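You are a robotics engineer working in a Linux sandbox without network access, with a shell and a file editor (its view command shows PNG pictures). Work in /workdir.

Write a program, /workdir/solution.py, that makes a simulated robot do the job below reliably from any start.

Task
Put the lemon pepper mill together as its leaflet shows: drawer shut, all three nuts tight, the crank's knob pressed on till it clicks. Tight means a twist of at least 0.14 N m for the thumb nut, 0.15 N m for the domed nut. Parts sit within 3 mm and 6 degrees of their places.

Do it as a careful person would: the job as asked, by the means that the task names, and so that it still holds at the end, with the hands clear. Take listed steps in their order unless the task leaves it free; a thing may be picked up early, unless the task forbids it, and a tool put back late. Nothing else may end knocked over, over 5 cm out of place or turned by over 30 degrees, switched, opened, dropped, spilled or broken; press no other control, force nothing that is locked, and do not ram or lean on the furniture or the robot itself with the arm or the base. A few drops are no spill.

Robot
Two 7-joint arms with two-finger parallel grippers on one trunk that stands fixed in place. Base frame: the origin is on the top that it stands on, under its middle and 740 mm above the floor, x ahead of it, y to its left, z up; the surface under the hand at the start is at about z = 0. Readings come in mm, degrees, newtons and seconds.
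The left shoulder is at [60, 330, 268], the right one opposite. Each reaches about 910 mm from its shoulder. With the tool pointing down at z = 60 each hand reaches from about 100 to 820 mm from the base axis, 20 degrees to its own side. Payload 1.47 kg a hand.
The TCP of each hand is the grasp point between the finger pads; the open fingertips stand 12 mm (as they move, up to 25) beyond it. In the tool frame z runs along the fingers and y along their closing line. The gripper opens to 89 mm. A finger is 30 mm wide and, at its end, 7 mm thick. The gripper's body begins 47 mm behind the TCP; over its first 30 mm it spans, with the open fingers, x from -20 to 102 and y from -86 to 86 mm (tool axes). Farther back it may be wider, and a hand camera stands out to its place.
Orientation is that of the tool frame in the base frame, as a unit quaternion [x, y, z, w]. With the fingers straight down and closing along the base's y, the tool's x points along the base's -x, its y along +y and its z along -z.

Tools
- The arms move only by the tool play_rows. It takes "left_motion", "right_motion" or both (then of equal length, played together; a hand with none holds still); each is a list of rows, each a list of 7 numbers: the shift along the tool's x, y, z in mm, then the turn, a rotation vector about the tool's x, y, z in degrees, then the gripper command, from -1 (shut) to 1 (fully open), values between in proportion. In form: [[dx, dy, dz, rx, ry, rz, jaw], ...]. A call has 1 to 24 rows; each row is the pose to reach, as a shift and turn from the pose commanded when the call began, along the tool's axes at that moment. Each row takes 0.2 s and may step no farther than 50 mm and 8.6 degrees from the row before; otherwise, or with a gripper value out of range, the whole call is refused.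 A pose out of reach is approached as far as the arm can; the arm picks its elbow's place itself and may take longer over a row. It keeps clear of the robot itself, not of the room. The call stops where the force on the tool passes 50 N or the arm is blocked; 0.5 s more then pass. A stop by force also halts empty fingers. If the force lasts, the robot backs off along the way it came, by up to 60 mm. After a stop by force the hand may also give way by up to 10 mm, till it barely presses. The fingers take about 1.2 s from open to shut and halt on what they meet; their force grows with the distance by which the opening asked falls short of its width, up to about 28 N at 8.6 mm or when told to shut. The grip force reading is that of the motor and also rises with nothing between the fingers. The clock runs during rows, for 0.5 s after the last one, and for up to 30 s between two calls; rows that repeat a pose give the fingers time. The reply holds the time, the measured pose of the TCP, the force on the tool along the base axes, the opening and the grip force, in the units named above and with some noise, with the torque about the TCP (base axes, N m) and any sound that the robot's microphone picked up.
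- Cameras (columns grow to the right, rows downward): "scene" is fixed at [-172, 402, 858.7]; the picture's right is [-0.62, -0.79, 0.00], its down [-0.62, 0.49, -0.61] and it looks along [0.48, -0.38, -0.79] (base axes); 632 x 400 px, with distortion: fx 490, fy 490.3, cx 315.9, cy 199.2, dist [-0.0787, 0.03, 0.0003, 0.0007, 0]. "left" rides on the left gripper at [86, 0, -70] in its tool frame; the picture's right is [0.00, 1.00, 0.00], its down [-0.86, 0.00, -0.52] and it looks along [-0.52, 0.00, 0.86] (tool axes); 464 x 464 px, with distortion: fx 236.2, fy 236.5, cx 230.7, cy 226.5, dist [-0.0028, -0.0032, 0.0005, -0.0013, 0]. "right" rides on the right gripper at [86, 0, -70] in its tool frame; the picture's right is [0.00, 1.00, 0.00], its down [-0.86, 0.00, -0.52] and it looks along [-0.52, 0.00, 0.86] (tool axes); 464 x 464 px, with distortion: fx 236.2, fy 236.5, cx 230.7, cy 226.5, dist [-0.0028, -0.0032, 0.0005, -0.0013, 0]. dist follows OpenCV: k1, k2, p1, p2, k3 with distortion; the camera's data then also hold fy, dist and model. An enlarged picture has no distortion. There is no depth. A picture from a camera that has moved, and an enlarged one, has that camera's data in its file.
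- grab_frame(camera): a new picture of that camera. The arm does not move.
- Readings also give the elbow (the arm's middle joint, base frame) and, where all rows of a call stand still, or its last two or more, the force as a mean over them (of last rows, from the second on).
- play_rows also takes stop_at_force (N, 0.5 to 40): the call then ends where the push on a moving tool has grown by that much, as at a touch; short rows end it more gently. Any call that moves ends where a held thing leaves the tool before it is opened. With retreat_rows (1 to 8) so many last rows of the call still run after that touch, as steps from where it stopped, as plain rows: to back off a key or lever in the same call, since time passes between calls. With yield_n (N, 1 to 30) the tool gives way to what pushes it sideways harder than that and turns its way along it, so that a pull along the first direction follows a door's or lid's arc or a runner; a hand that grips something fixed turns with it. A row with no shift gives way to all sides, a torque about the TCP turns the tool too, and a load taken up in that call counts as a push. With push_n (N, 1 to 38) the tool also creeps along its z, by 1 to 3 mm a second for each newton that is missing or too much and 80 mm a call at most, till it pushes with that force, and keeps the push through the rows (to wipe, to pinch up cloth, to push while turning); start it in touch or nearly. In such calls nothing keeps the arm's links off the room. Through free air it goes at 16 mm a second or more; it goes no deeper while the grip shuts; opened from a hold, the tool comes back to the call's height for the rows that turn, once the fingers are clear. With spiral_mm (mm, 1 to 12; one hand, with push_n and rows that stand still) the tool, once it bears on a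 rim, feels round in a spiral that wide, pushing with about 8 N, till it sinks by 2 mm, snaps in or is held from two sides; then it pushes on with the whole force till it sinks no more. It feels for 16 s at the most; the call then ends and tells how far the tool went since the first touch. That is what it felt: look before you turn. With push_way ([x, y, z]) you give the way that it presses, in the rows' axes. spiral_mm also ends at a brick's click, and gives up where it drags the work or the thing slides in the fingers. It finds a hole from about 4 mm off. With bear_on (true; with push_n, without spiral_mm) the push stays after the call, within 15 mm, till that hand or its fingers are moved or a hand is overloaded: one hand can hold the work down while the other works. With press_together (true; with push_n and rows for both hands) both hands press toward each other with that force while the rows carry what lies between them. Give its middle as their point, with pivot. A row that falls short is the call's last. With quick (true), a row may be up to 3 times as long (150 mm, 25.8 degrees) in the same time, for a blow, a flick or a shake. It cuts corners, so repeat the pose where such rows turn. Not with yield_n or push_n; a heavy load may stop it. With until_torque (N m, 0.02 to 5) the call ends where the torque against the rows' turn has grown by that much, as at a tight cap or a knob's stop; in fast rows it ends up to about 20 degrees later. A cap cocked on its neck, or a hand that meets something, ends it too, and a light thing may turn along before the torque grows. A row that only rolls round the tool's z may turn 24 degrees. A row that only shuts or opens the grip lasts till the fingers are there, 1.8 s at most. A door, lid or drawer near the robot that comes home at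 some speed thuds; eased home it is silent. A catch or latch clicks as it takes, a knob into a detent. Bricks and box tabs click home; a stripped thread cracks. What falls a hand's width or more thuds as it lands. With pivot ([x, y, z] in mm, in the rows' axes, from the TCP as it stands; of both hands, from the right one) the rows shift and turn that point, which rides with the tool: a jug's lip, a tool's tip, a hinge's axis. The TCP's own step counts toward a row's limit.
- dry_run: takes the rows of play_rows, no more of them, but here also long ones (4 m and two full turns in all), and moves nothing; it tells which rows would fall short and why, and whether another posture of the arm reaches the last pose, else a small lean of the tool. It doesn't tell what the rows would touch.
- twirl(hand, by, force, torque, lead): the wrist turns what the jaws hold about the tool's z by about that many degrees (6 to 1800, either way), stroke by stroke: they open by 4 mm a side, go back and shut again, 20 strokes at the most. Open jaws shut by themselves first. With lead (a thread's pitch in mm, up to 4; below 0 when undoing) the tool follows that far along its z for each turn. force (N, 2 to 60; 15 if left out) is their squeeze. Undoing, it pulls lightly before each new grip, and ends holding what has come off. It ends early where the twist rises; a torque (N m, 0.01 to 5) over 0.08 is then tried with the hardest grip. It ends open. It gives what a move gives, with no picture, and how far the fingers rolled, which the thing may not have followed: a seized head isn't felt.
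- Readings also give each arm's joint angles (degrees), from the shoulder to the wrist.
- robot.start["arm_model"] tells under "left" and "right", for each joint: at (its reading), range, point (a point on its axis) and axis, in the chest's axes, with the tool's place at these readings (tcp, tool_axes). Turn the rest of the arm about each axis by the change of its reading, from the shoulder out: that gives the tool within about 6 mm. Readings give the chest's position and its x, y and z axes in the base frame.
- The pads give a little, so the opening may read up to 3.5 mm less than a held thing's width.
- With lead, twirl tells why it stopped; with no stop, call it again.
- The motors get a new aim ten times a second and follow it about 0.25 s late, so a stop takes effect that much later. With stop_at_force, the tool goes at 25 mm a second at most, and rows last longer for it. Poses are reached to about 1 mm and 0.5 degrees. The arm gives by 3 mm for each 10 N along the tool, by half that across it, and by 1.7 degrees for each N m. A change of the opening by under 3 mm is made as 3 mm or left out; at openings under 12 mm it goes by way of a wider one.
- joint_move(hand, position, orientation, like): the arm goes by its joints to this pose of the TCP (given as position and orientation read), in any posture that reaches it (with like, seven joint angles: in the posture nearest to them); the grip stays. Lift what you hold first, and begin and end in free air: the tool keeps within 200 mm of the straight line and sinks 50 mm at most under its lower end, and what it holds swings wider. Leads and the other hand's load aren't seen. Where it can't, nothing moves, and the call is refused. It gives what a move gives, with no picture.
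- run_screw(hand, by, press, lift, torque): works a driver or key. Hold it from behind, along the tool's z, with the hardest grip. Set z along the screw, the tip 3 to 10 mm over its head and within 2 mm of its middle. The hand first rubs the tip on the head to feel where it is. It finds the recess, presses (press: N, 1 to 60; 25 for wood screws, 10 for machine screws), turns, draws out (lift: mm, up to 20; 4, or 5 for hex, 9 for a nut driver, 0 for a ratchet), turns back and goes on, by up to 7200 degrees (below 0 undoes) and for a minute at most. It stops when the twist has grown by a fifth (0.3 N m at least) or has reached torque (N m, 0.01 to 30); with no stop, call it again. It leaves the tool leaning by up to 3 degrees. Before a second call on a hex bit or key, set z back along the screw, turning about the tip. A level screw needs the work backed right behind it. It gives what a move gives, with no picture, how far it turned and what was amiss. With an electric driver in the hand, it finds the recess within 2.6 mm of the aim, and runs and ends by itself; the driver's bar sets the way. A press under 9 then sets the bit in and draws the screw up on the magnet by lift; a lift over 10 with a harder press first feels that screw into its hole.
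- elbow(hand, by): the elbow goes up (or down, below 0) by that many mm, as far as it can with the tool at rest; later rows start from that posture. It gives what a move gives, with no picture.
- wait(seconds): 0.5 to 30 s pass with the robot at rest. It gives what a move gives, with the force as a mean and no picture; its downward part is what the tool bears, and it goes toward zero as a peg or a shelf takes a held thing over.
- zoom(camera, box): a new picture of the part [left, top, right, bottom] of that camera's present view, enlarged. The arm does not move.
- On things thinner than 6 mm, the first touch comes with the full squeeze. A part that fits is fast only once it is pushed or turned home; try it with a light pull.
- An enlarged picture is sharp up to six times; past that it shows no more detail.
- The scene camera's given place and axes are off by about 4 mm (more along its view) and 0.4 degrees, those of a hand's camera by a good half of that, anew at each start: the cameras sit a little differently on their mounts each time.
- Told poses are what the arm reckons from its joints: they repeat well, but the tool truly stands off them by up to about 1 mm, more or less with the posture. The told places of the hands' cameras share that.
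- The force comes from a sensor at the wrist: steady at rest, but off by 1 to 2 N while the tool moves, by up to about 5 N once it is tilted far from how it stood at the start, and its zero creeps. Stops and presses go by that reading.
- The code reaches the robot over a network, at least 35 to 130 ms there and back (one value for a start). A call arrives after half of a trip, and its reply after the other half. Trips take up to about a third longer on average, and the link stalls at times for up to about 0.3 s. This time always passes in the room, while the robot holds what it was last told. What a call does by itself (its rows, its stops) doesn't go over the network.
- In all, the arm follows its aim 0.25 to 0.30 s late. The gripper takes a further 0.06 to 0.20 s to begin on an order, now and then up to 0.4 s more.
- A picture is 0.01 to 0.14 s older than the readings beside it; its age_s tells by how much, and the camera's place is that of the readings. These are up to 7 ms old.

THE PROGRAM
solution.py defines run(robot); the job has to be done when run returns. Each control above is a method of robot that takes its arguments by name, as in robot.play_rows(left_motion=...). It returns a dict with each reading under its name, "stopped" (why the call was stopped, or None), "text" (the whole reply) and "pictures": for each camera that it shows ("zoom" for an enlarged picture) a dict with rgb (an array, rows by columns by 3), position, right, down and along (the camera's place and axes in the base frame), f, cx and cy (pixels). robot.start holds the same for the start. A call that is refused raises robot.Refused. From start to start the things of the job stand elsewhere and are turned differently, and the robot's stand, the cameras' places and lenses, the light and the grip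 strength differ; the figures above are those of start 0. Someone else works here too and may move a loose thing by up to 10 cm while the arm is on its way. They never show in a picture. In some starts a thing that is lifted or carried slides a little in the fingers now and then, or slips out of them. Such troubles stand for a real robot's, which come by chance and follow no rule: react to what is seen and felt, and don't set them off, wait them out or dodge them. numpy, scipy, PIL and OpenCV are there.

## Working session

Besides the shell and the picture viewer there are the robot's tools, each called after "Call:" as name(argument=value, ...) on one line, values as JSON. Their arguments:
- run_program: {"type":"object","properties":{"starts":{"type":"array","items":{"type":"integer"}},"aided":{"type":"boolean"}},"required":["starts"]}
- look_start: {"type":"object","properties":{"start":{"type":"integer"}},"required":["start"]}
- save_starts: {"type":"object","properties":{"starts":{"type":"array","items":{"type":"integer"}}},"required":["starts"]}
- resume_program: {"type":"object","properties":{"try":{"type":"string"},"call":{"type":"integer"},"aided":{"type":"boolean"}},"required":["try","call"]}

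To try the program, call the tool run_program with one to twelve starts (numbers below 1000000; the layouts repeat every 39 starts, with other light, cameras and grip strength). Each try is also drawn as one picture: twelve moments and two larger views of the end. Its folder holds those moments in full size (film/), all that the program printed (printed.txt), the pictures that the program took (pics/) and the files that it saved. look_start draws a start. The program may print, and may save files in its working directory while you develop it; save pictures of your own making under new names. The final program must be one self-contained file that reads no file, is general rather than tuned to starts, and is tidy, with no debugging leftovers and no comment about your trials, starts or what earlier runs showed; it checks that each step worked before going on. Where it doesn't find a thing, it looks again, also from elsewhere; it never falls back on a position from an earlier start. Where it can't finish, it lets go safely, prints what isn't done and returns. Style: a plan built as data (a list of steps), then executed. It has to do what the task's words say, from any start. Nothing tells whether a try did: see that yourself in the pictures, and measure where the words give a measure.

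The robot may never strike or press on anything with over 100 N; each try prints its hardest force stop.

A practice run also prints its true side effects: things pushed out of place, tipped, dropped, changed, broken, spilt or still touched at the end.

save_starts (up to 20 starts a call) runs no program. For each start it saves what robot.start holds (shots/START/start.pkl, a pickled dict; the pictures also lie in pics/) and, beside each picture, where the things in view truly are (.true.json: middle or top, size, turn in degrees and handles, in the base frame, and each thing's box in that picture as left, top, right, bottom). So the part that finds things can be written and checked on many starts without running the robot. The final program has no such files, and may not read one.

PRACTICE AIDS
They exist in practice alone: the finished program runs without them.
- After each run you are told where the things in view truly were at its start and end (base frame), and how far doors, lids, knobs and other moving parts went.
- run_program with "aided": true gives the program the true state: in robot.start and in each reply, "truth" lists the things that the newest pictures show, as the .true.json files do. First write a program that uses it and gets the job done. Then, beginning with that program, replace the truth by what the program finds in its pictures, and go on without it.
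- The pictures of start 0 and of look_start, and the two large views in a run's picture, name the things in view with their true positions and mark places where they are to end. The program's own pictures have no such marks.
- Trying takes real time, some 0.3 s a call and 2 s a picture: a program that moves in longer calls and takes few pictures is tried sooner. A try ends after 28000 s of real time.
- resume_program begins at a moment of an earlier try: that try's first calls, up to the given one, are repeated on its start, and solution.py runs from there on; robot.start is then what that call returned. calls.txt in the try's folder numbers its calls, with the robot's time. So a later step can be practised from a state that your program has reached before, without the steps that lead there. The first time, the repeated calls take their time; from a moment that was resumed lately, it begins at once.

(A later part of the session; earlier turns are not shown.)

```bash
cd /workdir; tail -c +29001 src/70_steps.py; cat src/80_plan.py src/95_dev.py src/96_truth.py; cat dev/mk.sh dev/ed.py
```

```text
# ---------------------------------------------------------------- the plan

PARTS = {"box": BOX, "hopper": HOPPER, "drawer": DRAWER, "crank": CRANK, "ring burr": RING,
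         "first thumb nut": THUMB_NUT, "second thumb nut": THUMB_NUT, "knob": KNOB, "domed nut": DOMED_NUT,
         "collar": COLLAR, "shaft": SHAFT}


@dataclass(frozen=True)
class Step:
    what: str
    actions: tuple                 # after trouble they are tried again from the first
    part: str = None
    base: str = "box"
    seat: Pose = None              # where the part comes to rest, in the frame of the base
    mouth: float = 0.0             # how far above its seat the part first meets the mill
    torque: float = 0.0


PLAN = [
    Step("find the parts", (look_round,)),
    Step("slide the drawer in", (make_room, slide_in), "drawer"),
    Step("push the drawer shut", (push_shut,), "drawer"),
    Step("set the ring burr in", (set_on, check_seat), "ring burr", "box", flat(0, 0, 56), mouth=18),
    Step("set the shaft in", (set_on, check_seat), "shaft", "box", flat(0, 0, 56), mouth=28),
    Step("set the hopper on", (set_on, check_seat), "hopper", "box", flat(0, 0, 74), mouth=75),
    Step("set the first thumb nut on", (set_on, check_seat), "first thumb nut", "box", flat(62, 0, 84), mouth=4),
    Step("tighten the first thumb nut", (tighten,), "first thumb nut", "box", flat(62, 0, 78), torque=0.14),
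    Step("set the second thumb nut on", (set_on, check_seat), "second thumb nut", "box", flat(-62, 0, 84), mouth=4),
    Step("tighten the second thumb nut", (tighten,), "second thumb nut", "box", flat(-62, 0, 78), torque=0.14),
    Step("set the collar on", (set_on, check_seat), "collar", "shaft", flat(0, 0, 54), mouth=39),
    Step("set the crank on", (set_on, measure_crank), "crank", "shaft", flat(0, 0, 70), mouth=23),
    Step("set the domed nut on", (set_on, check_seat), "domed nut", "shaft", flat(0, 0, 87.5), mouth=5),
    Step("tighten the domed nut", (hold_crank, tighten, free_crank), "domed nut", "shaft", flat(0, 0, 81.7), torque=0.15),
    Step("turn the crank along the box", (turn_crank,), "domed nut"),
    Step("set the knob on", (set_on, check_seat), "knob", "crank", flat(72, 0, 9), mouth=14),
    Step("press the knob on", (press_on,), "knob"),
    Step("true the crank", (true_crank,), "knob", "crank", flat(72, 0, 9)),
]
LAST_STEP = Step("take the hands away", (stand_back,))
ATTEMPTS = 8


def carry_out(bench, step, recover):
    """Try a step, several times if need be. Returns whether it worked."""
    for attempt in range(ATTEMPTS):
        try:
            if attempt:
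                recover()
            for action in step.actions:
                action(bench, step)
            return True
        except (Trouble, bench.robot.Refused) as trouble:
            print(f"Trying to {step.what}: {trouble}.")
            bench.in_doubt |= isinstance(trouble, Surprise)
            log('TROUBLE', step.what, trouble)  # DEV
    return False


def run(robot):
    first = dev_start(robot)  # DEV
    bench = Bench(robot, [Part(name, kind) for name, kind in PARTS.items()])
    dev_restore(bench, first)  # DEV
    for number, step in enumerate(PLAN):
        if number < first: continue  # DEV
        if dev_step(bench, number, step): return  # DEV
        if not carry_out(bench, step, bench.recover):
            print("Not done: " + "; ".join(left.what for left in PLAN[number:]) + ".")
            break
    carry_out(bench, LAST_STEP, bench.free_hands)


import pickle, sys
np.set_printoptions(precision=2, suppress=True, linewidth=200)
COUNT = [0, 0]; LAST = [None]
def caller():
    f = sys._getframe(2); names = []
    while f and f.f_code.co_name != 'run' and len(names) < 7:
        names.append(f.f_code.co_name); f = f.f_back
    return [n for n in names if n not in ('note', 'play', 'picture', 'look_at', '<lambda>', '<listcomp>')]
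def trace(h):
    ex = [l for l in h.text.split('\n') if not l.startswith(('left_', 'right_', 'chest')) and 'joints allow' not in l]
    with open('trace.txt', 'a') as f:
        print(ex[0], h.side[0], '<'.join(caller()[:4]), h.pose.at, 'yaw %.1f' % h.pose.yaw, 'F', h.force, 'T', h.torque, 'w', h.opening, 'j', h.joints.round().astype(int), ' | '.join(ex[1:]), file=f)
def keep(h, reply, told):
    COUNT[0] += 1; LAST[0] = reply.get('truth')
    name = 'v%03d_%s' % (COUNT[0], caller()[0] if caller() else 'x')
    with open('trace.txt', 'a') as f: print('PIC', name, file=f)
    pickle.dump(dict(shot=reply['pictures']['zoom'], told=(told.at, told.axes), err=h.mount_error, truth=reply.get('truth'), tool=(h.pose.at, h.pose.axes), opening=h.opening, side=h.side), open(name + '.pkl', 'wb'))
def log(*a):
    with open('trace.txt', 'a') as f: print('##', *a, file=f)
def ps(p): return '%s yaw %.1f tilt %.1f' % (p.at, p.yaw, np.degrees(np.arccos(min(1, abs(p.axes[2, 2])))))
FOUND = []


KINDS = {'mill box': BOX, 'mill drawer': DRAWER, 'ring burr': RING, 'burr shaft': SHAFT, 'copper hopper': HOPPER, 'setting collar': COLLAR, 'crank': CRANK, 'thumb nut': THUMB_NUT, 'domed nut': DOMED_NUT, 'crank knob': KNOB}
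def true_pose(t):
    p = flat(t['centre'][0], t['centre'][1], t['foot_top_z'][0], t['yaw'])
    if t['name'] == 'mill drawer': p = p @ flat(0, -29)
    if t['name'] == 'crank': p = p @ flat(-35, 0)
    return p
def note_fit(view, part, edges, pose, quality):
    T = [t for t in (LAST[0] or []) if KINDS.get(t['name']) is part.kind]; s = ''
    if T:
        t = min(T, key=lambda t: length(true_pose(t).at - pose.at)); p = true_pose(t)
        s = 'TRUE-est %s dyaw %.1f tilt %s' % (p.at - pose.at, wrap(p.yaw - pose.yaw, part.kind.symmetry) if part.kind.symmetry else 0, t['tilt'])
    log('fit', part.name, ps(pose), 'q %.2f n %d' % (quality, len(edges)), 'moved', pose.at - part.pose.at, '%.1f' % wrap(pose.yaw - part.pose.yaw), s)
    pickle.dump(pose.carry(edges), open('e%03d.pkl' % COUNT[0], 'wb'))
def resumed(robot): return robot.start['t'] > 0
def pp(p): return None if p is None else (p.at, p.axes)
def up(p): return None if p is None else Pose(*p)
def dev_step(bench, number, step):
    import time
    bench.hands[0].rest()
    t = bench.hands[0].text.split('\n')[0]
    log('STEP', number, step.what, t, 'cpu %.0f' % time.process_time())
    H = bench.hands
    pickle.dump(dict(number=number, parts=[(pp(p.pose), p.fitted) for p in bench.parts], hands=[(h.mount_error, h.table_tone, h.jaw, h.model, h.lens) for h in H],
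                     hand=H.index(bench.hand) if bench.hand else None, helper=H.index(bench.helper) if bench.helper else None,
                     rest={k: getattr(bench, k) for k in ('clutter', 'on_table', 'kept_free', 'surveys')}), open('state%02d.pkl' % number, 'wb'))
    return number >= STOP_AT
STOP_AT = 99
def dev_start(robot):
    if not resumed(robot): return 0
    d = pickle.load(open('/workdir/dev/resume.pkl', 'rb'))
    robot.start['arm_model'] = {s: h[3] for s, h in zip(SURVEY, d['hands'])}; robot.start['pictures'] = {s: h[4] for s, h in zip(SURVEY, d['hands'])}
    return d['number']
def dev_restore(bench, first):
    if not first: return
    d = pickle.load(open('/workdir/dev/resume.pkl', 'rb'))
    for part, (p, f) in zip(bench.parts, d['parts']): part.pose, part.fitted = up(p), f
    for h, v in zip(bench.hands, d['hands']): h.mount_error, h.table_tone, h.jaw = v[:3]
    bench.hand = None if d['hand'] is None else bench.hands[d['hand']]; bench.helper = None if d['helper'] is None else bench.hands[d['helper']]
    for k, v in d['rest'].items(): setattr(bench, k, v)
#!/bin/bash
# dev build: numbered sources + optional extra file
cd /workdir; cat src/[0-9]*.py $@ > solution.py; python3 -c "import ast;ast.parse(open('solution.py').read())"
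class F:
    def __init__(s,n):
        import glob; s.p=glob.glob('/workdir/src/%s*'%n)[0]; s.t=open(s.p).read()
    def __enter__(s): return s
    def __exit__(s,a,*r):
        if a is None: open(s.p,'w').write(s.t)
    def rep(s,a,b,n=1):
        assert s.t.count(a)>=1 and (n is None or s.t.count(a)==n),(s.p,s.t.count(a),a); s.t=s.t.replace(a,b)
    def span(s,a,b,new):
        i=s.t.index(a); j=s.t.index(b,i+1) if b else len(s.t); s.t=s.t[:i]+new+s.t[j:]
```

```bash
cd /workdir; ls runs | tail -8; ls runs/048*; for f in runs/04[0-8]*/*/trace.txt runs/04[0-8]*/trace.txt; do [ -f $f ] && { grep -q "## wrench" $f && echo $f; grep "## wrench" $f | cut -c1-150; }; done | tail -90
```

```text
047_start1
047_start2
047_start3
047_start4
048_start1
048_start2
048_start3
048_start4
runs/048_start1:
calls.txt
e023.pkl
e024.pkl
e025.pkl
e026.pkl
e027.pkl
e028.pkl
e029.pkl
e030.pkl
e031.pkl
e032.pkl
e033.pkl
e048.pkl
e049.pkl
e050.pkl
e051.pkl
e066.pkl
e067.pkl
e068.pkl
e069.pkl
e070.pkl
e071.pkl
e072.pkl
e073.pkl
e088.pkl
e089.pkl
e090.pkl
e105.pkl
e106.pkl
e107.pkl
e122.pkl
e123.pkl
e124.pkl
e139.pkl
e140.pkl
e141.pkl
e156.pkl
e157.pkl
e158.pkl
e173.pkl
e174.pkl
e175.pkl
e190.pkl
e191.pkl
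film
film.png
pics
printed.txt
solution.py
state00.pkl
state01.pkl
state02.pkl
state03.pkl
trace.txt
v001_overview.pkl
v002_overview.pkl
v003_overview.pkl
v004_overview.pkl
v005_overview.pkl
v006_overview.pkl
v007_overview.pkl
v008_overview.pkl
v009_overview.pkl
v010_overview.pkl
v011_overview.pkl
v012_overview.pkl
v013_overview.pkl
v014_overview.pkl
v015_calibrate.pkl
v016_calibrate.pkl
v017_calibrate.pkl
v018_calibrate.pkl
v019_calibrate.pkl
v020_calibrate.pkl
v021_calibrate.pkl
v022_calibrate.pkl
v023_measure.pkl
v024_measure.pkl
v025_measure.pkl
v026_measure.pkl
v027_measure.pkl
v028_measure.pkl
v029_measure_load.pkl
v030_measure.pkl
v031_measure.pkl
v032_measure.pkl
v033_measure.pkl
v034_overview.pkl
v035_overview.pkl
v036_overview.pkl
v037_overview.pkl
v038_overview.pkl
v039_overview.pkl
v040_overview.pkl
v041_overview.pkl
v042_overview.pkl
v043_overview.pkl
v044_overview.pkl
v045_overview.pkl
v046_overview.pkl
v047_overview.pkl
v048_make_out.pkl
v049_measure.pkl
v050_measure.pkl
v051_measure.pkl
v052_overview.pkl
v053_overview.pkl
v054_overview.pkl
v055_overview.pkl
v056_overview.pkl
v057_overview.pkl
v058_overview.pkl
v059_overview.pkl
v060_overview.pkl
v061_overview.pkl
v062_overview.pkl
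v063_overview.pkl
v064_overview.pkl
v065_overview.pkl
v066_make_out.pkl
v067_measure.pkl
v068_measure.pkl
v069_measure.pkl
v070_measure_load.pkl
v071_measure.pkl
v072_measure.pkl
v073_measure.pkl
v074_overview.pkl
v075_overview.pkl
v076_overview.pkl
v077_overview.pkl
v078_overview.pkl
v079_overview.pkl
v080_overview.pkl
v081_overview.pkl
v082_overview.pkl
v083_overview.pkl
v084_overview.pkl
v085_overview.pkl
v086_overview.pkl
v087_overview.pkl
v088_make_out.pkl
v089_measure.pkl
v090_measure.pkl
v091_overview.pkl
v092_overview.pkl
v093_overview.pkl
v094_overview.pkl
v095_overview.pkl
v096_overview.pkl
v097_overview.pkl
v098_overview.pkl
v099_overview.pkl
v100_overview.pkl
v101_overview.pkl
v102_overview.pkl
v103_overview.pkl
v104_overview.pkl
v105_make_out.pkl
v106_measure.pkl
v107_measure.pkl
v108_overview.pkl
v109_overview.pkl
v110_overview.pkl
v111_overview.pkl
v112_overview.pkl
v113_overview.pkl
v114_overview.pkl
v115_overview.pkl
v116_overview.pkl
v117_overview.pkl
v118_overview.pkl
v119_overview.pkl
v120_overview.pkl
v121_overview.pkl
v122_make_out.pkl
v123_measure.pkl
v124_measure.pkl
v125_overview.pkl
v126_overview.pkl
v127_overview.pkl
v128_overview.pkl
v129_overview.pkl
v130_overview.pkl
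v131_overview.pkl
v132_overview.pkl
v133_overview.pkl
v134_overview.pkl
v135_overview.pkl
v136_overview.pkl
v137_overview.pkl
v138_overview.pkl
v139_make_out.pkl
v140_measure.pkl
v141_measure.pkl
v142_overview.pkl
v143_overview.pkl
v144_overview.pkl
v145_overview.pkl
v146_overview.pkl
v147_overview.pkl
v148_overview.pkl
v149_overview.pkl
v150_overview.pkl
v151_overview.pkl
v152_overview.pkl
v153_overview.pkl
v154_overview.pkl
v155_overview.pkl
v156_make_out.pkl
v157_measure.pkl
v158_measure.pkl
v159_overview.pkl
v160_overview.pkl
v161_overview.pkl
v162_overview.pkl
v163_overview.pkl
v164_overview.pkl
v165_overview.pkl
v166_overview.pkl
v167_overview.pkl
v168_overview.pkl
v169_overview.pkl
v170_overview.pkl
v171_overview.pkl
v172_overview.pkl
v173_make_out.pkl
v174_measure.pkl
v175_measure.pkl
v176_overview.pkl
v177_overview.pkl
v178_overview.pkl
v179_overview.pkl
v180_overview.pkl
v181_overview.pkl
v182_overview.pkl
v183_overview.pkl
v184_overview.pkl
v185_overview.pkl
v186_overview.pkl
v187_overview.pkl
v188_overview.pkl
v189_overview.pkl
v190_make_out.pkl
v191_measure.pkl

runs/048_start2:
calls.txt
e023.pkl
e024.pkl
e025.pkl
e026.pkl
e027.pkl
e028.pkl
e029.pkl
e030.pkl
e031.pkl
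e032.pkl
e033.pkl
e034.pkl
e035.pkl
e036.pkl
e037.pkl
e038.pkl
e039.pkl
e040.pkl
e041.pkl
e042.pkl
e043.pkl
e044.pkl
e045.pkl
e046.pkl
e047.pkl
e062.pkl
e063.pkl
e064.pkl
e065.pkl
e066.pkl
e067.pkl
e068.pkl
e069.pkl
e070.pkl
e071.pkl
e072.pkl
e073.pkl
e074.pkl
e075.pkl
e076.pkl
e077.pkl
e078.pkl
e079.pkl
e080.pkl
e081.pkl
e082.pkl
e083.pkl
e084.pkl
e085.pkl
e086.pkl
e087.pkl
e088.pkl
e089.pkl
e090.pkl
e091.pkl
e092.pkl
e093.pkl
e094.pkl
e095.pkl
e096.pkl
e097.pkl
e098.pkl
e099.pkl
e100.pkl
e101.pkl
e102.pkl
e103.pkl
e104.pkl
e105.pkl
e106.pkl
e108.pkl
e109.pkl
e110.pkl
e111.pkl
e112.pkl
e113.pkl
e114.pkl
e115.pkl
e116.pkl
e117.pkl
e119.pkl
e120.pkl
e121.pkl
e123.pkl
e124.pkl
e125.pkl
e126.pkl
e127.pkl
e128.pkl
e129.pkl
e130.pkl
e132.pkl
e134.pkl
e136.pkl
film
film.png
pics
printed.txt
solution.py
state00.pkl
state01.pkl
state02.pkl
state03.pkl
state04.pkl
state05.pkl
state06.pkl
state07.pkl
state08.pkl
state09.pkl
state10.pkl
state11.pkl
state12.pkl
state13.pkl
state14.pkl
state15.pkl
state16.pkl
state17.pkl
trace.txt
v001_overview.pkl
v002_overview.pkl
v003_overview.pkl
v004_overview.pkl
v005_overview.pkl
v006_overview.pkl
v007_overview.pkl
v008_overview.pkl
v009_overview.pkl
v010_overview.pkl
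v011_overview.pkl
v012_overview.pkl
v013_overview.pkl
v014_overview.pkl
v015_calibrate.pkl
v016_calibrate.pkl
v017_calibrate.pkl
v018_calibrate.pkl
v019_calibrate.pkl
v020_calibrate.pkl
v021_calibrate.pkl
v022_calibrate.pkl
v023_measure.pkl
v024_measure.pkl
v025_measure.pkl
v026_measure.pkl
v027_measure.pkl
v028_measure.pkl
v029_measure_load.pkl
v030_measure.pkl
v031_measure.pkl
v032_measure.pkl
v033_measure.pkl
v034_measure_load.pkl
v035_measure.pkl
v036_measure.pkl
v037_measure.pkl
v038_measure.pkl
v039_measure_load.pkl
v040_measure.pkl
v041_measure.pkl
v042_measure.pkl
v043_measure.pkl
v044_measure_load.pkl
v045_measure.pkl
v046_measure.pkl
v047_measure.pkl
v048_overview.pkl
v049_overview.pkl
v050_overview.pkl
v051_overview.pkl
v052_overview.pkl
v053_overview.pkl
v054_overview.pkl
v055_overview.pkl
v056_overview.pkl
v057_overview.pkl
v058_overview.pkl
v059_overview.pkl
v060_overview.pkl
v061_overview.pkl
v062_make_out.pkl
v063_measure.pkl
v064_measure.pkl
v065_measure.pkl
v066_measure_load.pkl
v067_measure.pkl
v068_measure.pkl
v069_measure.pkl
v070_measure.pkl
v071_measure.pkl
v072_measure.pkl
v073_measure.pkl
v074_measure.pkl
v075_measure_load.pkl
v076_measure.pkl
v077_measure.pkl
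v078_measure.pkl
v079_measure.pkl
v080_measure_load.pkl
v081_measure.pkl
v082_measure.pkl
v083_measure.pkl
v084_measure.pkl
v085_measure_load.pkl
v086_measure.pkl
v087_measure.pkl
v088_measure.pkl
v089_measure.pkl
v090_measure.pkl
v091_measure.pkl
v092_measure_load.pkl
v093_measure.pkl
v094_measure.pkl
v095_measure.pkl
v096_measure.pkl
v097_measure.pkl
v098_measure.pkl
v099_measure.pkl
v100_measure_load.pkl
v101_measure.pkl
v102_measure.pkl
v103_measure.pkl
v104_measure.pkl
v105_measure.pkl
v106_measure_load.pkl
v107_fit_crank.pkl
v108_fit_crank.pkl
v109_measure.pkl
v110_measure.pkl
v111_measure.pkl
v112_measure.pkl
v113_measure.pkl
v114_measure.pkl
v115_measure.pkl
v116_measure_load.pkl
v117_measure.pkl
v118_fit_crank.pkl
v119_fit_crank.pkl
v120_measure.pkl
v121_measure.pkl
v122_fit_crank.pkl
v123_fit_crank.pkl
v124_measure.pkl
v125_measure.pkl
v126_measure.pkl
v127_measure.pkl
v128_measure_load.pkl
v129_measure.pkl
v130_measure.pkl
v131_fit_crank.pkl
v132_fit_crank.pkl
v133_fit_crank.pkl
v134_fit_crank.pkl
v135_fit_crank.pkl
v136_fit_crank.pkl

runs/048_start3:
calls.txt
e019.pkl
e020.pkl
e021.pkl
e022.pkl
e023.pkl
e024.pkl
e025.pkl
e026.pkl
e041.pkl
e042.pkl
e043.pkl
e044.pkl
e045.pkl
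e046.pkl
e047.pkl
e048.pkl
e049.pkl
e050.pkl
e051.pkl
e052.pkl
e053.pkl
e054.pkl
e055.pkl
e056.pkl
e057.pkl
e058.pkl
e059.pkl
e060.pkl
e061.pkl
e062.pkl
e063.pkl
e064.pkl
e065.pkl
e066.pkl
e067.pkl
e068.pkl
e069.pkl
e070.pkl
e071.pkl
e072.pkl
e073.pkl
e074.pkl
e075.pkl
e076.pkl
e077.pkl
e078.pkl
e079.pkl
e080.pkl
e081.pkl
e082.pkl
e083.pkl
e084.pkl
e085.pkl
e086.pkl
e087.pkl
e088.pkl
e089.pkl
e090.pkl
e091.pkl
e092.pkl
e093.pkl
e094.pkl
e095.pkl
e097.pkl
e098.pkl
e099.pkl
e100.pkl
e101.pkl
e102.pkl
e103.pkl
e105.pkl
e106.pkl
e107.pkl
e109.pkl
e110.pkl
e112.pkl
e113.pkl
e114.pkl
e115.pkl
e116.pkl
e117.pkl
e118.pkl
e119.pkl
e121.pkl
e123.pkl
film
film.png
pics
printed.txt
solution.py
state00.pkl
state01.pkl
state02.pkl
state03.pkl
state04.pkl
state05.pkl
state06.pkl
state07.pkl
state08.pkl
state09.pkl
state10.pkl
state11.pkl
state12.pkl
state13.pkl
state14.pkl
state15.pkl
state16.pkl
state17.pkl
trace.txt
v001_overview.pkl
v002_overview.pkl
v003_overview.pkl
v004_overview.pkl
v005_overview.pkl
v006_overview.pkl
v007_overview.pkl
v008_overview.pkl
v009_overview.pkl
v010_overview.pkl
v011_overview.pkl
v012_overview.pkl
v013_overview.pkl
v014_overview.pkl
v015_calibrate.pkl
v016_calibrate.pkl
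v017_calibrate.pkl
v018_calibrate.pkl
v019_measure.pkl
v020_measure.pkl
v021_measure.pkl
v022_measure.pkl
v023_measure.pkl
v024_measure.pkl
v025_measure.pkl
v026_measure.pkl
v027_overview.pkl
v028_overview.pkl
v029_overview.pkl
v030_overview.pkl
v031_overview.pkl
v032_overview.pkl
v033_overview.pkl
v034_overview.pkl
v035_overview.pkl
v036_overview.pkl
v037_overview.pkl
v038_overview.pkl
v039_overview.pkl
v040_overview.pkl
v041_make_out.pkl
v042_measure.pkl
v043_measure.pkl
v044_measure.pkl
v045_measure.pkl
v046_measure.pkl
v047_measure.pkl
v048_measure_load.pkl
v049_measure.pkl
v050_measure.pkl
v051_measure.pkl
v052_measure.pkl
v053_measure_load.pkl
v054_measure.pkl
v055_measure.pkl
v056_measure.pkl
v057_measure.pkl
v058_measure.pkl
v059_measure_load.pkl
v060_measure.pkl
v061_measure.pkl
v062_measure.pkl
v063_measure.pkl
v064_measure_load.pkl
v065_measure.pkl
v066_measure.pkl
v067_measure.pkl
v068_measure.pkl
v069_measure_load.pkl
v070_measure.pkl
v071_measure.pkl
v072_measure.pkl
v073_measure.pkl
v074_measure.pkl
v075_measure.pkl
v076_measure.pkl
v077_measure.pkl
v078_measure.pkl
v079_measure_load.pkl
v080_measure_load.pkl
v081_measure_load.pkl
v082_measure.pkl
v083_measure.pkl
v084_measure.pkl
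v085_measure.pkl
v086_measure.pkl
v087_measure.pkl
v088_measure.pkl
v089_measure_load.pkl
v090_measure.pkl
v091_measure.pkl
v092_measure.pkl
v093_measure.pkl
v094_measure.pkl
v095_measure_load.pkl
v096_fit_crank.pkl
v097_fit_crank.pkl
v098_measure.pkl
v099_measure.pkl
v100_measure.pkl
v101_measure.pkl
v102_measure_load.pkl
v103_measure.pkl
v104_fit_crank.pkl
v105_fit_crank.pkl
v106_measure.pkl
v107_measure.pkl
v108_fit_crank.pkl
v109_fit_crank.pkl
v110_measure.pkl
v111_fit_crank.pkl
v112_fit_crank.pkl
v113_measure.pkl
v114_measure.pkl
v115_measure.pkl
v116_measure.pkl
v117_measure_load.pkl
v118_measure.pkl
v119_measure.pkl
v120_fit_crank.pkl
v121_fit_crank.pkl
v122_fit_crank.pkl
v123_fit_crank.pkl

runs/048_start4:
calls.txt
e023.pkl
e024.pkl
e025.pkl
e026.pkl
e027.pkl
e042.pkl
e043.pkl
e044.pkl
e045.pkl
e060.pkl
e061.pkl
e062.pkl
e063.pkl
e064.pkl
e065.pkl
e066.pkl
e067.pkl
e068.pkl
e069.pkl
e084.pkl
e085.pkl
e086.pkl
e087.pkl
e088.pkl
e089.pkl
e104.pkl
e105.pkl
e106.pkl
e107.pkl
e108.pkl
e109.pkl
e124.pkl
e125.pkl
e126.pkl
e127.pkl
e128.pkl
e129.pkl
e144.pkl
e145.pkl
e146.pkl
e147.pkl
e148.pkl
e149.pkl
e164.pkl
e165.pkl
e166.pkl
e167.pkl
e168.pkl
film
film.png
pics
printed.txt
solution.py
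state00.pkl
state01.pkl
trace.txt
v001_overview.pkl
v002_overview.pkl
v003_overview.pkl
v004_overview.pkl
v005_overview.pkl
v006_overview.pkl
v007_overview.pkl
v008_overview.pkl
v009_overview.pkl
v010_overview.pkl
v011_overview.pkl
v012_overview.pkl
v013_overview.pkl
v014_overview.pkl
v015_calibrate.pkl
v016_calibrate.pkl
v017_calibrate.pkl
v018_calibrate.pkl
v019_calibrate.pkl
v020_calibrate.pkl
v021_calibrate.pkl
v022_calibrate.pkl
v023_measure.pkl
v024_measure.pkl
v025_measure.pkl
v026_measure.pkl
v027_measure.pkl
v028_overview.pkl
v029_overview.pkl
v030_overview.pkl
v031_overview.pkl
v032_overview.pkl
v033_overview.pkl
v034_overview.pkl
v035_overview.pkl
v036_overview.pkl
v037_overview.pkl
v038_overview.pkl
v039_overview.pkl
v040_overview.pkl
v041_overview.pkl
v042_make_out.pkl
v043_measure.pkl
v044_measure.pkl
v045_measure.pkl
v046_overview.pkl
v047_overview.pkl
v048_overview.pkl
v049_overview.pkl
v050_overview.pkl
v051_overview.pkl
v052_overview.pkl
v053_overview.pkl
v054_overview.pkl
v055_overview.pkl
v056_overview.pkl
v057_overview.pkl
v058_overview.pkl
v059_overview.pkl
v060_make_out.pkl
v061_measure.pkl
v062_measure.pkl
v063_measure.pkl
v064_measure.pkl
v065_measure.pkl
v066_measure.pkl
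v067_measure_load.pkl
v068_measure.pkl
v069_measure.pkl
v070_overview.pkl
v071_overview.pkl
v072_overview.pkl
v073_overview.pkl
v074_overview.pkl
v075_overview.pkl
v076_overview.pkl
v077_overview.pkl
v078_overview.pkl
v079_overview.pkl
v080_overview.pkl
v081_overview.pkl
v082_overview.pkl
v083_overview.pkl
v084_measure.pkl
v085_measure.pkl
v086_measure.pkl
v087_measure_load.pkl
v088_measure.pkl
v089_measure.pkl
v090_overview.pkl
v091_overview.pkl
v092_overview.pkl
v093_overview.pkl
v094_overview.pkl
v095_overview.pkl
v096_overview.pkl
v097_overview.pkl
v098_overview.pkl
v099_overview.pkl
v100_overview.pkl
v101_overview.pkl
v102_overview.pkl
v103_overview.pkl
v104_measure.pkl
v105_measure.pkl
v106_measure.pkl
v107_measure_load.pkl
v108_measure.pkl
v109_measure.pkl
v110_overview.pkl
v111_overview.pkl
v112_overview.pkl
v113_overview.pkl
v114_overview.pkl
v115_overview.pkl
v116_overview.pkl
v117_overview.pkl
v118_overview.pkl
v119_overview.pkl
v120_overview.pkl
v121_overview.pkl
v122_overview.pkl
v123_overview.pkl
v124_measure.pkl
v125_measure.pkl
v126_measure.pkl
v127_measure_load.pkl
v128_measure.pkl
v129_measure.pkl
v130_overview.pkl
v131_overview.pkl
v132_overview.pkl
v133_overview.pkl
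v134_overview.pkl
v135_overview.pkl
v136_overview.pkl
v137_overview.pkl
v138_overview.pkl
v139_overview.pkl
v140_overview.pkl
v141_overview.pkl
v142_overview.pkl
v143_overview.pkl
v144_measure.pkl
v145_measure.pkl
v146_measure.pkl
v147_measure_load.pkl
v148_measure.pkl
v149_measure.pkl
v150_overview.pkl
v151_overview.pkl
v152_overview.pkl
v153_overview.pkl
v154_overview.pkl
v155_overview.pkl
v156_overview.pkl
v157_overview.pkl
v158_overview.pkl
v159_overview.pkl
v160_overview.pkl
v161_overview.pkl
v162_overview.pkl
v163_overview.pkl
v164_measure.pkl
v165_measure.pkl
v166_measure.pkl
v167_measure_load.pkl
v168_measure.pkl
runs/048_start2/trace.txt
## wrench first thumb nut [ 0.12  0.05  0.05 -0.01  0.    0.16  0.26  0.26  0.18  0.16  0.05  0.04 -0.01  0.11] -0.02
## wrench first thumb nut [ 0.32  0.16  0.18  0.11  0.05 -0.01  0.01  0.29  0.22  0.14  0.1   0.07 -0.04 -0.05] -0.02
## wrench first thumb nut [ 0.3   0.25  0.16  0.15  0.03 -0.01 -0.08  0.28  0.21  0.16  0.13  0.06  0.   -0.1 ] -0.02
## wrench second thumb nut [ 0.12  0.05 -0.1  -0.08  0.1   0.21  0.29  0.27  0.17  0.16  0.13  0.03 -0.02 -0.03] -0.02
## wrench second thumb nut [ 0.27  0.26  0.2   0.11  0.07 -0.02 -0.08  0.22  0.24  0.17  0.12  0.03  0.03 -0.11] -0.02
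## wrench second thumb nut [ 0.2   0.22  0.18  0.14  0.09  0.02 -0.06  0.1   0.26  0.16  0.13  0.1   0.02 -0.05] -0.02
## wrench domed nut [0.07 0.04 0.05 0.05 0.1  0.11 0.15 0.15 0.07 0.07 0.07 0.09 0.21 0.24] -0.01
## wrench domed nut [0.25 0.08 0.07 0.07 0.06 0.06 0.09 0.09 0.08 0.09 0.1  0.1  0.1  0.09] 0.00
## wrench domed nut [ 0.12  0.13  0.39  0.29  0.21  0.15  0.07 -0.01  0.14  0.38  0.29  0.22  0.15  0.07] -0.01
runs/048_start3/trace.txt
## wrench first thumb nut [-0.02  0.06  0.14  0.29  0.26  0.22  0.19  0.13  0.05  0.01 -0.01  0.35  0.28  0.2 ] -0.02
## wrench first thumb nut [ 0.17  0.12  0.02 -0.04  0.22  0.31  0.25  0.16  0.1   0.02 -0.05  0.28  0.26  0.23] -0.03
## wrench first thumb nut [ 0.17  0.08  0.05 -0.04  0.16  0.29  0.26  0.19  0.12  0.06 -0.01  0.17  0.26  0.2 ] -0.02
## wrench second thumb nut [ 0.09  0.1   0.05 -0.03  0.14  0.2   0.27  0.3   0.24  0.2   0.14  0.05  0.01  0.01] -0.03
## wrench second thumb nut [ 0.31  0.27  0.23  0.15  0.09  0.03 -0.07  0.28  0.27  0.24  0.14  0.09  0.03 -0.06] -0.03
## wrench second thumb nut [ 0.24  0.26  0.2   0.19  0.11  0.02 -0.07  0.2   0.29  0.2   0.17  0.1   0.03 -0.03] -0.02
## wrench domed nut [0.05 0.08 0.08 0.04 0.04 0.05 0.06 0.14 0.17 0.21 0.04 0.04 0.07 0.08] -0.02
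## wrench domed nut [0.1  0.08 0.08 0.1  0.1  0.09 0.08 0.1  0.1  0.1  0.15 0.41 0.31 0.22] -0.03
## wrench domed nut [ 0.17  0.09 -0.    0.14  0.42  0.28  0.24  0.15  0.08  0.01  0.14  0.42  0.31  0.23] -0.03
## wrench domed nut [0.17 0.09 0.   0.17 0.41 0.29 0.22 0.16 0.09 0.01 0.12 0.42 0.3  0.24] -0.03
```

```bash
cd /workdir; cat dev/B.py dev/S.py dev/t31.py dev/qs.py dev/hl.sh dev/pf.sh dev/rs.sh; cat dev/t36.py
```

```text
exec(open('/workdir/dev/L.py').read().split("if __name__")[0])
class R:
    class Refused(Exception): pass
def load_bench(run,step):
    d=sorted(glob.glob('/workdir/runs/%s*'%run))[-1]; s=int(d.split('start')[-1])
    r=R(); r.start=pickle.load(open('/workdir/shots/%d/start.pkl'%(s%39),'rb')); r.start.setdefault('stopped',None); r.start.setdefault('text','')
    st=pickle.load(open(d+'/state%02d.pkl'%step,'rb'))
    r.start['arm_model']={s:h[3] for s,h in zip(SURVEY,st['hands'])}
    bench=Bench(r,[Part(n,k) for n,k in PARTS.items()])
    for part,(p,f) in zip(bench.parts,st['parts']): part.pose,part.fitted=up(p),f
    for h,v in zip(bench.hands,st['hands']): h.mount_error,h.table_tone,h.jaw=v[:3]
    bench.hand=bench.hands[st['hand']]
    for k,v in st['rest'].items(): setattr(bench,k,v)
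    return bench
def draw(bench,extra=None,name=''):
    im=np.full((840,1600,3),60,np.uint8); im[cv2.resize(bench.on_table.astype(np.uint8),(1600,840))>0]=(60,110,90)
    P=lambda x,y:(int(y+600),int(x+60))
    for x,y,r,t in bench.clutter: cv2.circle(im,P(x,y),int(r),(200,120,40) if t==95 else (int(t*.9),)*3,-1)
    for x,y,r,t in bench.robot_discs: cv2.circle(im,P(x,y),int(r),(255,255,255),2)
    for p in bench.parts:
        for x,y,r,t in p.discs: cv2.circle(im,P(x,y),int(r),(255,255,0),2)
    if extra is not None:
        for x,y,z in extra: cv2.circle(im,P(x,y),2,(255,0,255),-1)
    return (name,im[::-1,::-1][:,250:].copy())
exec(open('/workdir/dev/B.py').read())
def surveys(d):
    out=[];cur=[]
    for f in sorted(glob.glob(d+'/v*.pkl')):
        if f.endswith(('_x.pkl','_overview.pkl')): cur.append(f)
        elif cur: out.append(cur); cur=[]
    return out+([cur] if cur else [])
def load_survey(d,k=0):
    V=[loadv(f) for f in surveys(d)[k]]
    V=[v for v in V if v.tool.at[2]>300]
    for side in ('left','right'):
        W=[v for v in V if v.d['side']==side]; tone=tone_of_table(W)
        for v in W: tell_table(v,tone)
    return V
def true_parts(V):
    T={}
    for v in V:
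        for t in v.d['truth'] or []: T[(t['name'],tuple(t['centre']))]=t
    return list(T.values())
exec(open('/workdir/dev/reg.py').read())
rng=np.random.default_rng(int(sys.argv[2]) if len(sys.argv)>2 else 0)
def note_fit(view,part,edges,pose,q): Q[0]=q
Q=[0]
from collections import defaultdict
by=defaultdict(list)
for c in cases(sys.argv[3] if len(sys.argv)>3 else '0[345678]*'): by[PARTS[c[1]].name].append(c)
for k,C in by.items():
    if sys.argv[1]!='all' and not any(a in k for a in sys.argv[1].split(',')): continue
    E=[]; t0=time.time()
    for c in C[::max(1,len(C)//(40 if sys.argv[1]=='all' else 200))]:
        r=fake(*c)
        if not r: continue
        b,p,v=r; true=p.pose
        p.pose=true@flat(*rng.uniform(-2.5,2.5,2),0,rng.uniform(-1,1)*(45 if p.kind is SHAFT else 2 if p.kind is BOX else 6))
        try: b.measure(p); e=length((p.pose.at-true.at)[:2]); dy=abs(wrap(p.pose.yaw-true.yaw,p.kind.symmetry)) if p.kind.symmetry else 0
        except Trouble: e,dy=99,0
        E.append((e,dy,Q[0],v.name))
    bad=[e for e in E if e[0]>2 or e[1]>(6 if 'shaft' in k else 2.2)]
    print(k,len(E),'bad',len(bad),'med %.2f'%np.median([e[0] for e in E]),'q',np.percentile([e[2] for e in E if e not in bad],[0,10,50]),'%.2fs'%((time.time()-t0)/len(E)),[('%.1f %.1f %.2f %s'%e) for e in bad[:5]])
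import glob,re,sys,numpy as np
from collections import defaultdict
G=defaultdict(list);B=defaultdict(list)
for tr in sorted(glob.glob('/workdir/runs/%s/trace.txt'%sys.argv[1])):
    for l in open(tr):
        m=re.match(r'## fit (.*?) \[.* q ([\d.]+) .*TRUE-est \[([^]]*)\]',l)
        if m:
            e=np.array(m.group(3).split(),float); n=m.group(1).replace('first ','').replace('second ','')
            (G if np.hypot(*e[:2])<3 else B)[n].append(float(m.group(2)))
for n in G: print(n,len(G[n]),np.percentile(G[n],[0,1,5,20,50]).round(2),'false',sorted(B[n])[::-1][:10])
#!/bin/bash
# headline log of a run: hl.sh run from to width
d=$(ls -d /workdir/runs/$1* | tail -1)
sed -n "/^## STEP ${2:-0} /,/^## STEP ${3:-99} /p" $d/trace.txt | grep '^##' | sed -E 's/  +/ /g; s/\[ /[/g; s/ \]/]/g; s/^## //; s/ tilt 0\.[0-9]//; s/ tilt 0$//; s/TRUE-est/T-e/' | cut -c1-${4:-200}
#!/bin/bash
# pictures with fits: pf.sh run pattern -> "file name q"
d=$(ls -d /workdir/runs/$1* | tail -1)
awk -v d=$d '/^PIC/{p=$2} /^## fit/{match($0,/q [0-9.]+/); print d"/"p".pkl", $3, $4, substr($0,RSTART,RLENGTH)}' $d/trace.txt | grep "$2"
#!/bin/bash
# prepare a resume: rs.sh rundir step
cd /workdir; d=$(ls -d runs/$1* | tail -1); cp $d/state$(printf %02d $2).pkl dev/resume.pkl
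t=$(grep "^## STEP $2 " $d/trace.txt | sed -E 's/.*t: ([0-9.]+).*/\1/'); echo $d; grep " $t s" $d/calls.txt
exec(open('/workdir/dev/reg.py').read())
rng=np.random.default_rng(0)
def note_fit(*a): pass
OUT=[]
def log(*a): OUT.append(a)
from collections import defaultdict
by=defaultdict(list)
for c in cases('0[34]*'): by[PARTS[c[1]].name].append(c)
def mo(b,p):
    b.turn_to=lambda *a:None; b.look_from=lambda *a:None; b.hands=[]
    return b.make_out(p)
for k,C in by.items():
    if not PARTS[C[0][1]].profile: continue
    C=[c for c in C if c[2][2]<5]; E=[]; t0=time.time()
    for c in C[::max(1,len(C)//14)]:
        r=fake(*c)
        if not r: continue
        b,p,v=r
        if v.d['opening']<p.kind.hold.width+5: continue
        p.pose=p.pose@flat(*rng.uniform(-3,3,2)); mo(b,p); E.append('%d %s'%(OUT[-1][2],np.array(OUT[-1][3])))
    print(k,'%.1fs'%((time.time()-t0)/max(1,len(E))),E)
```

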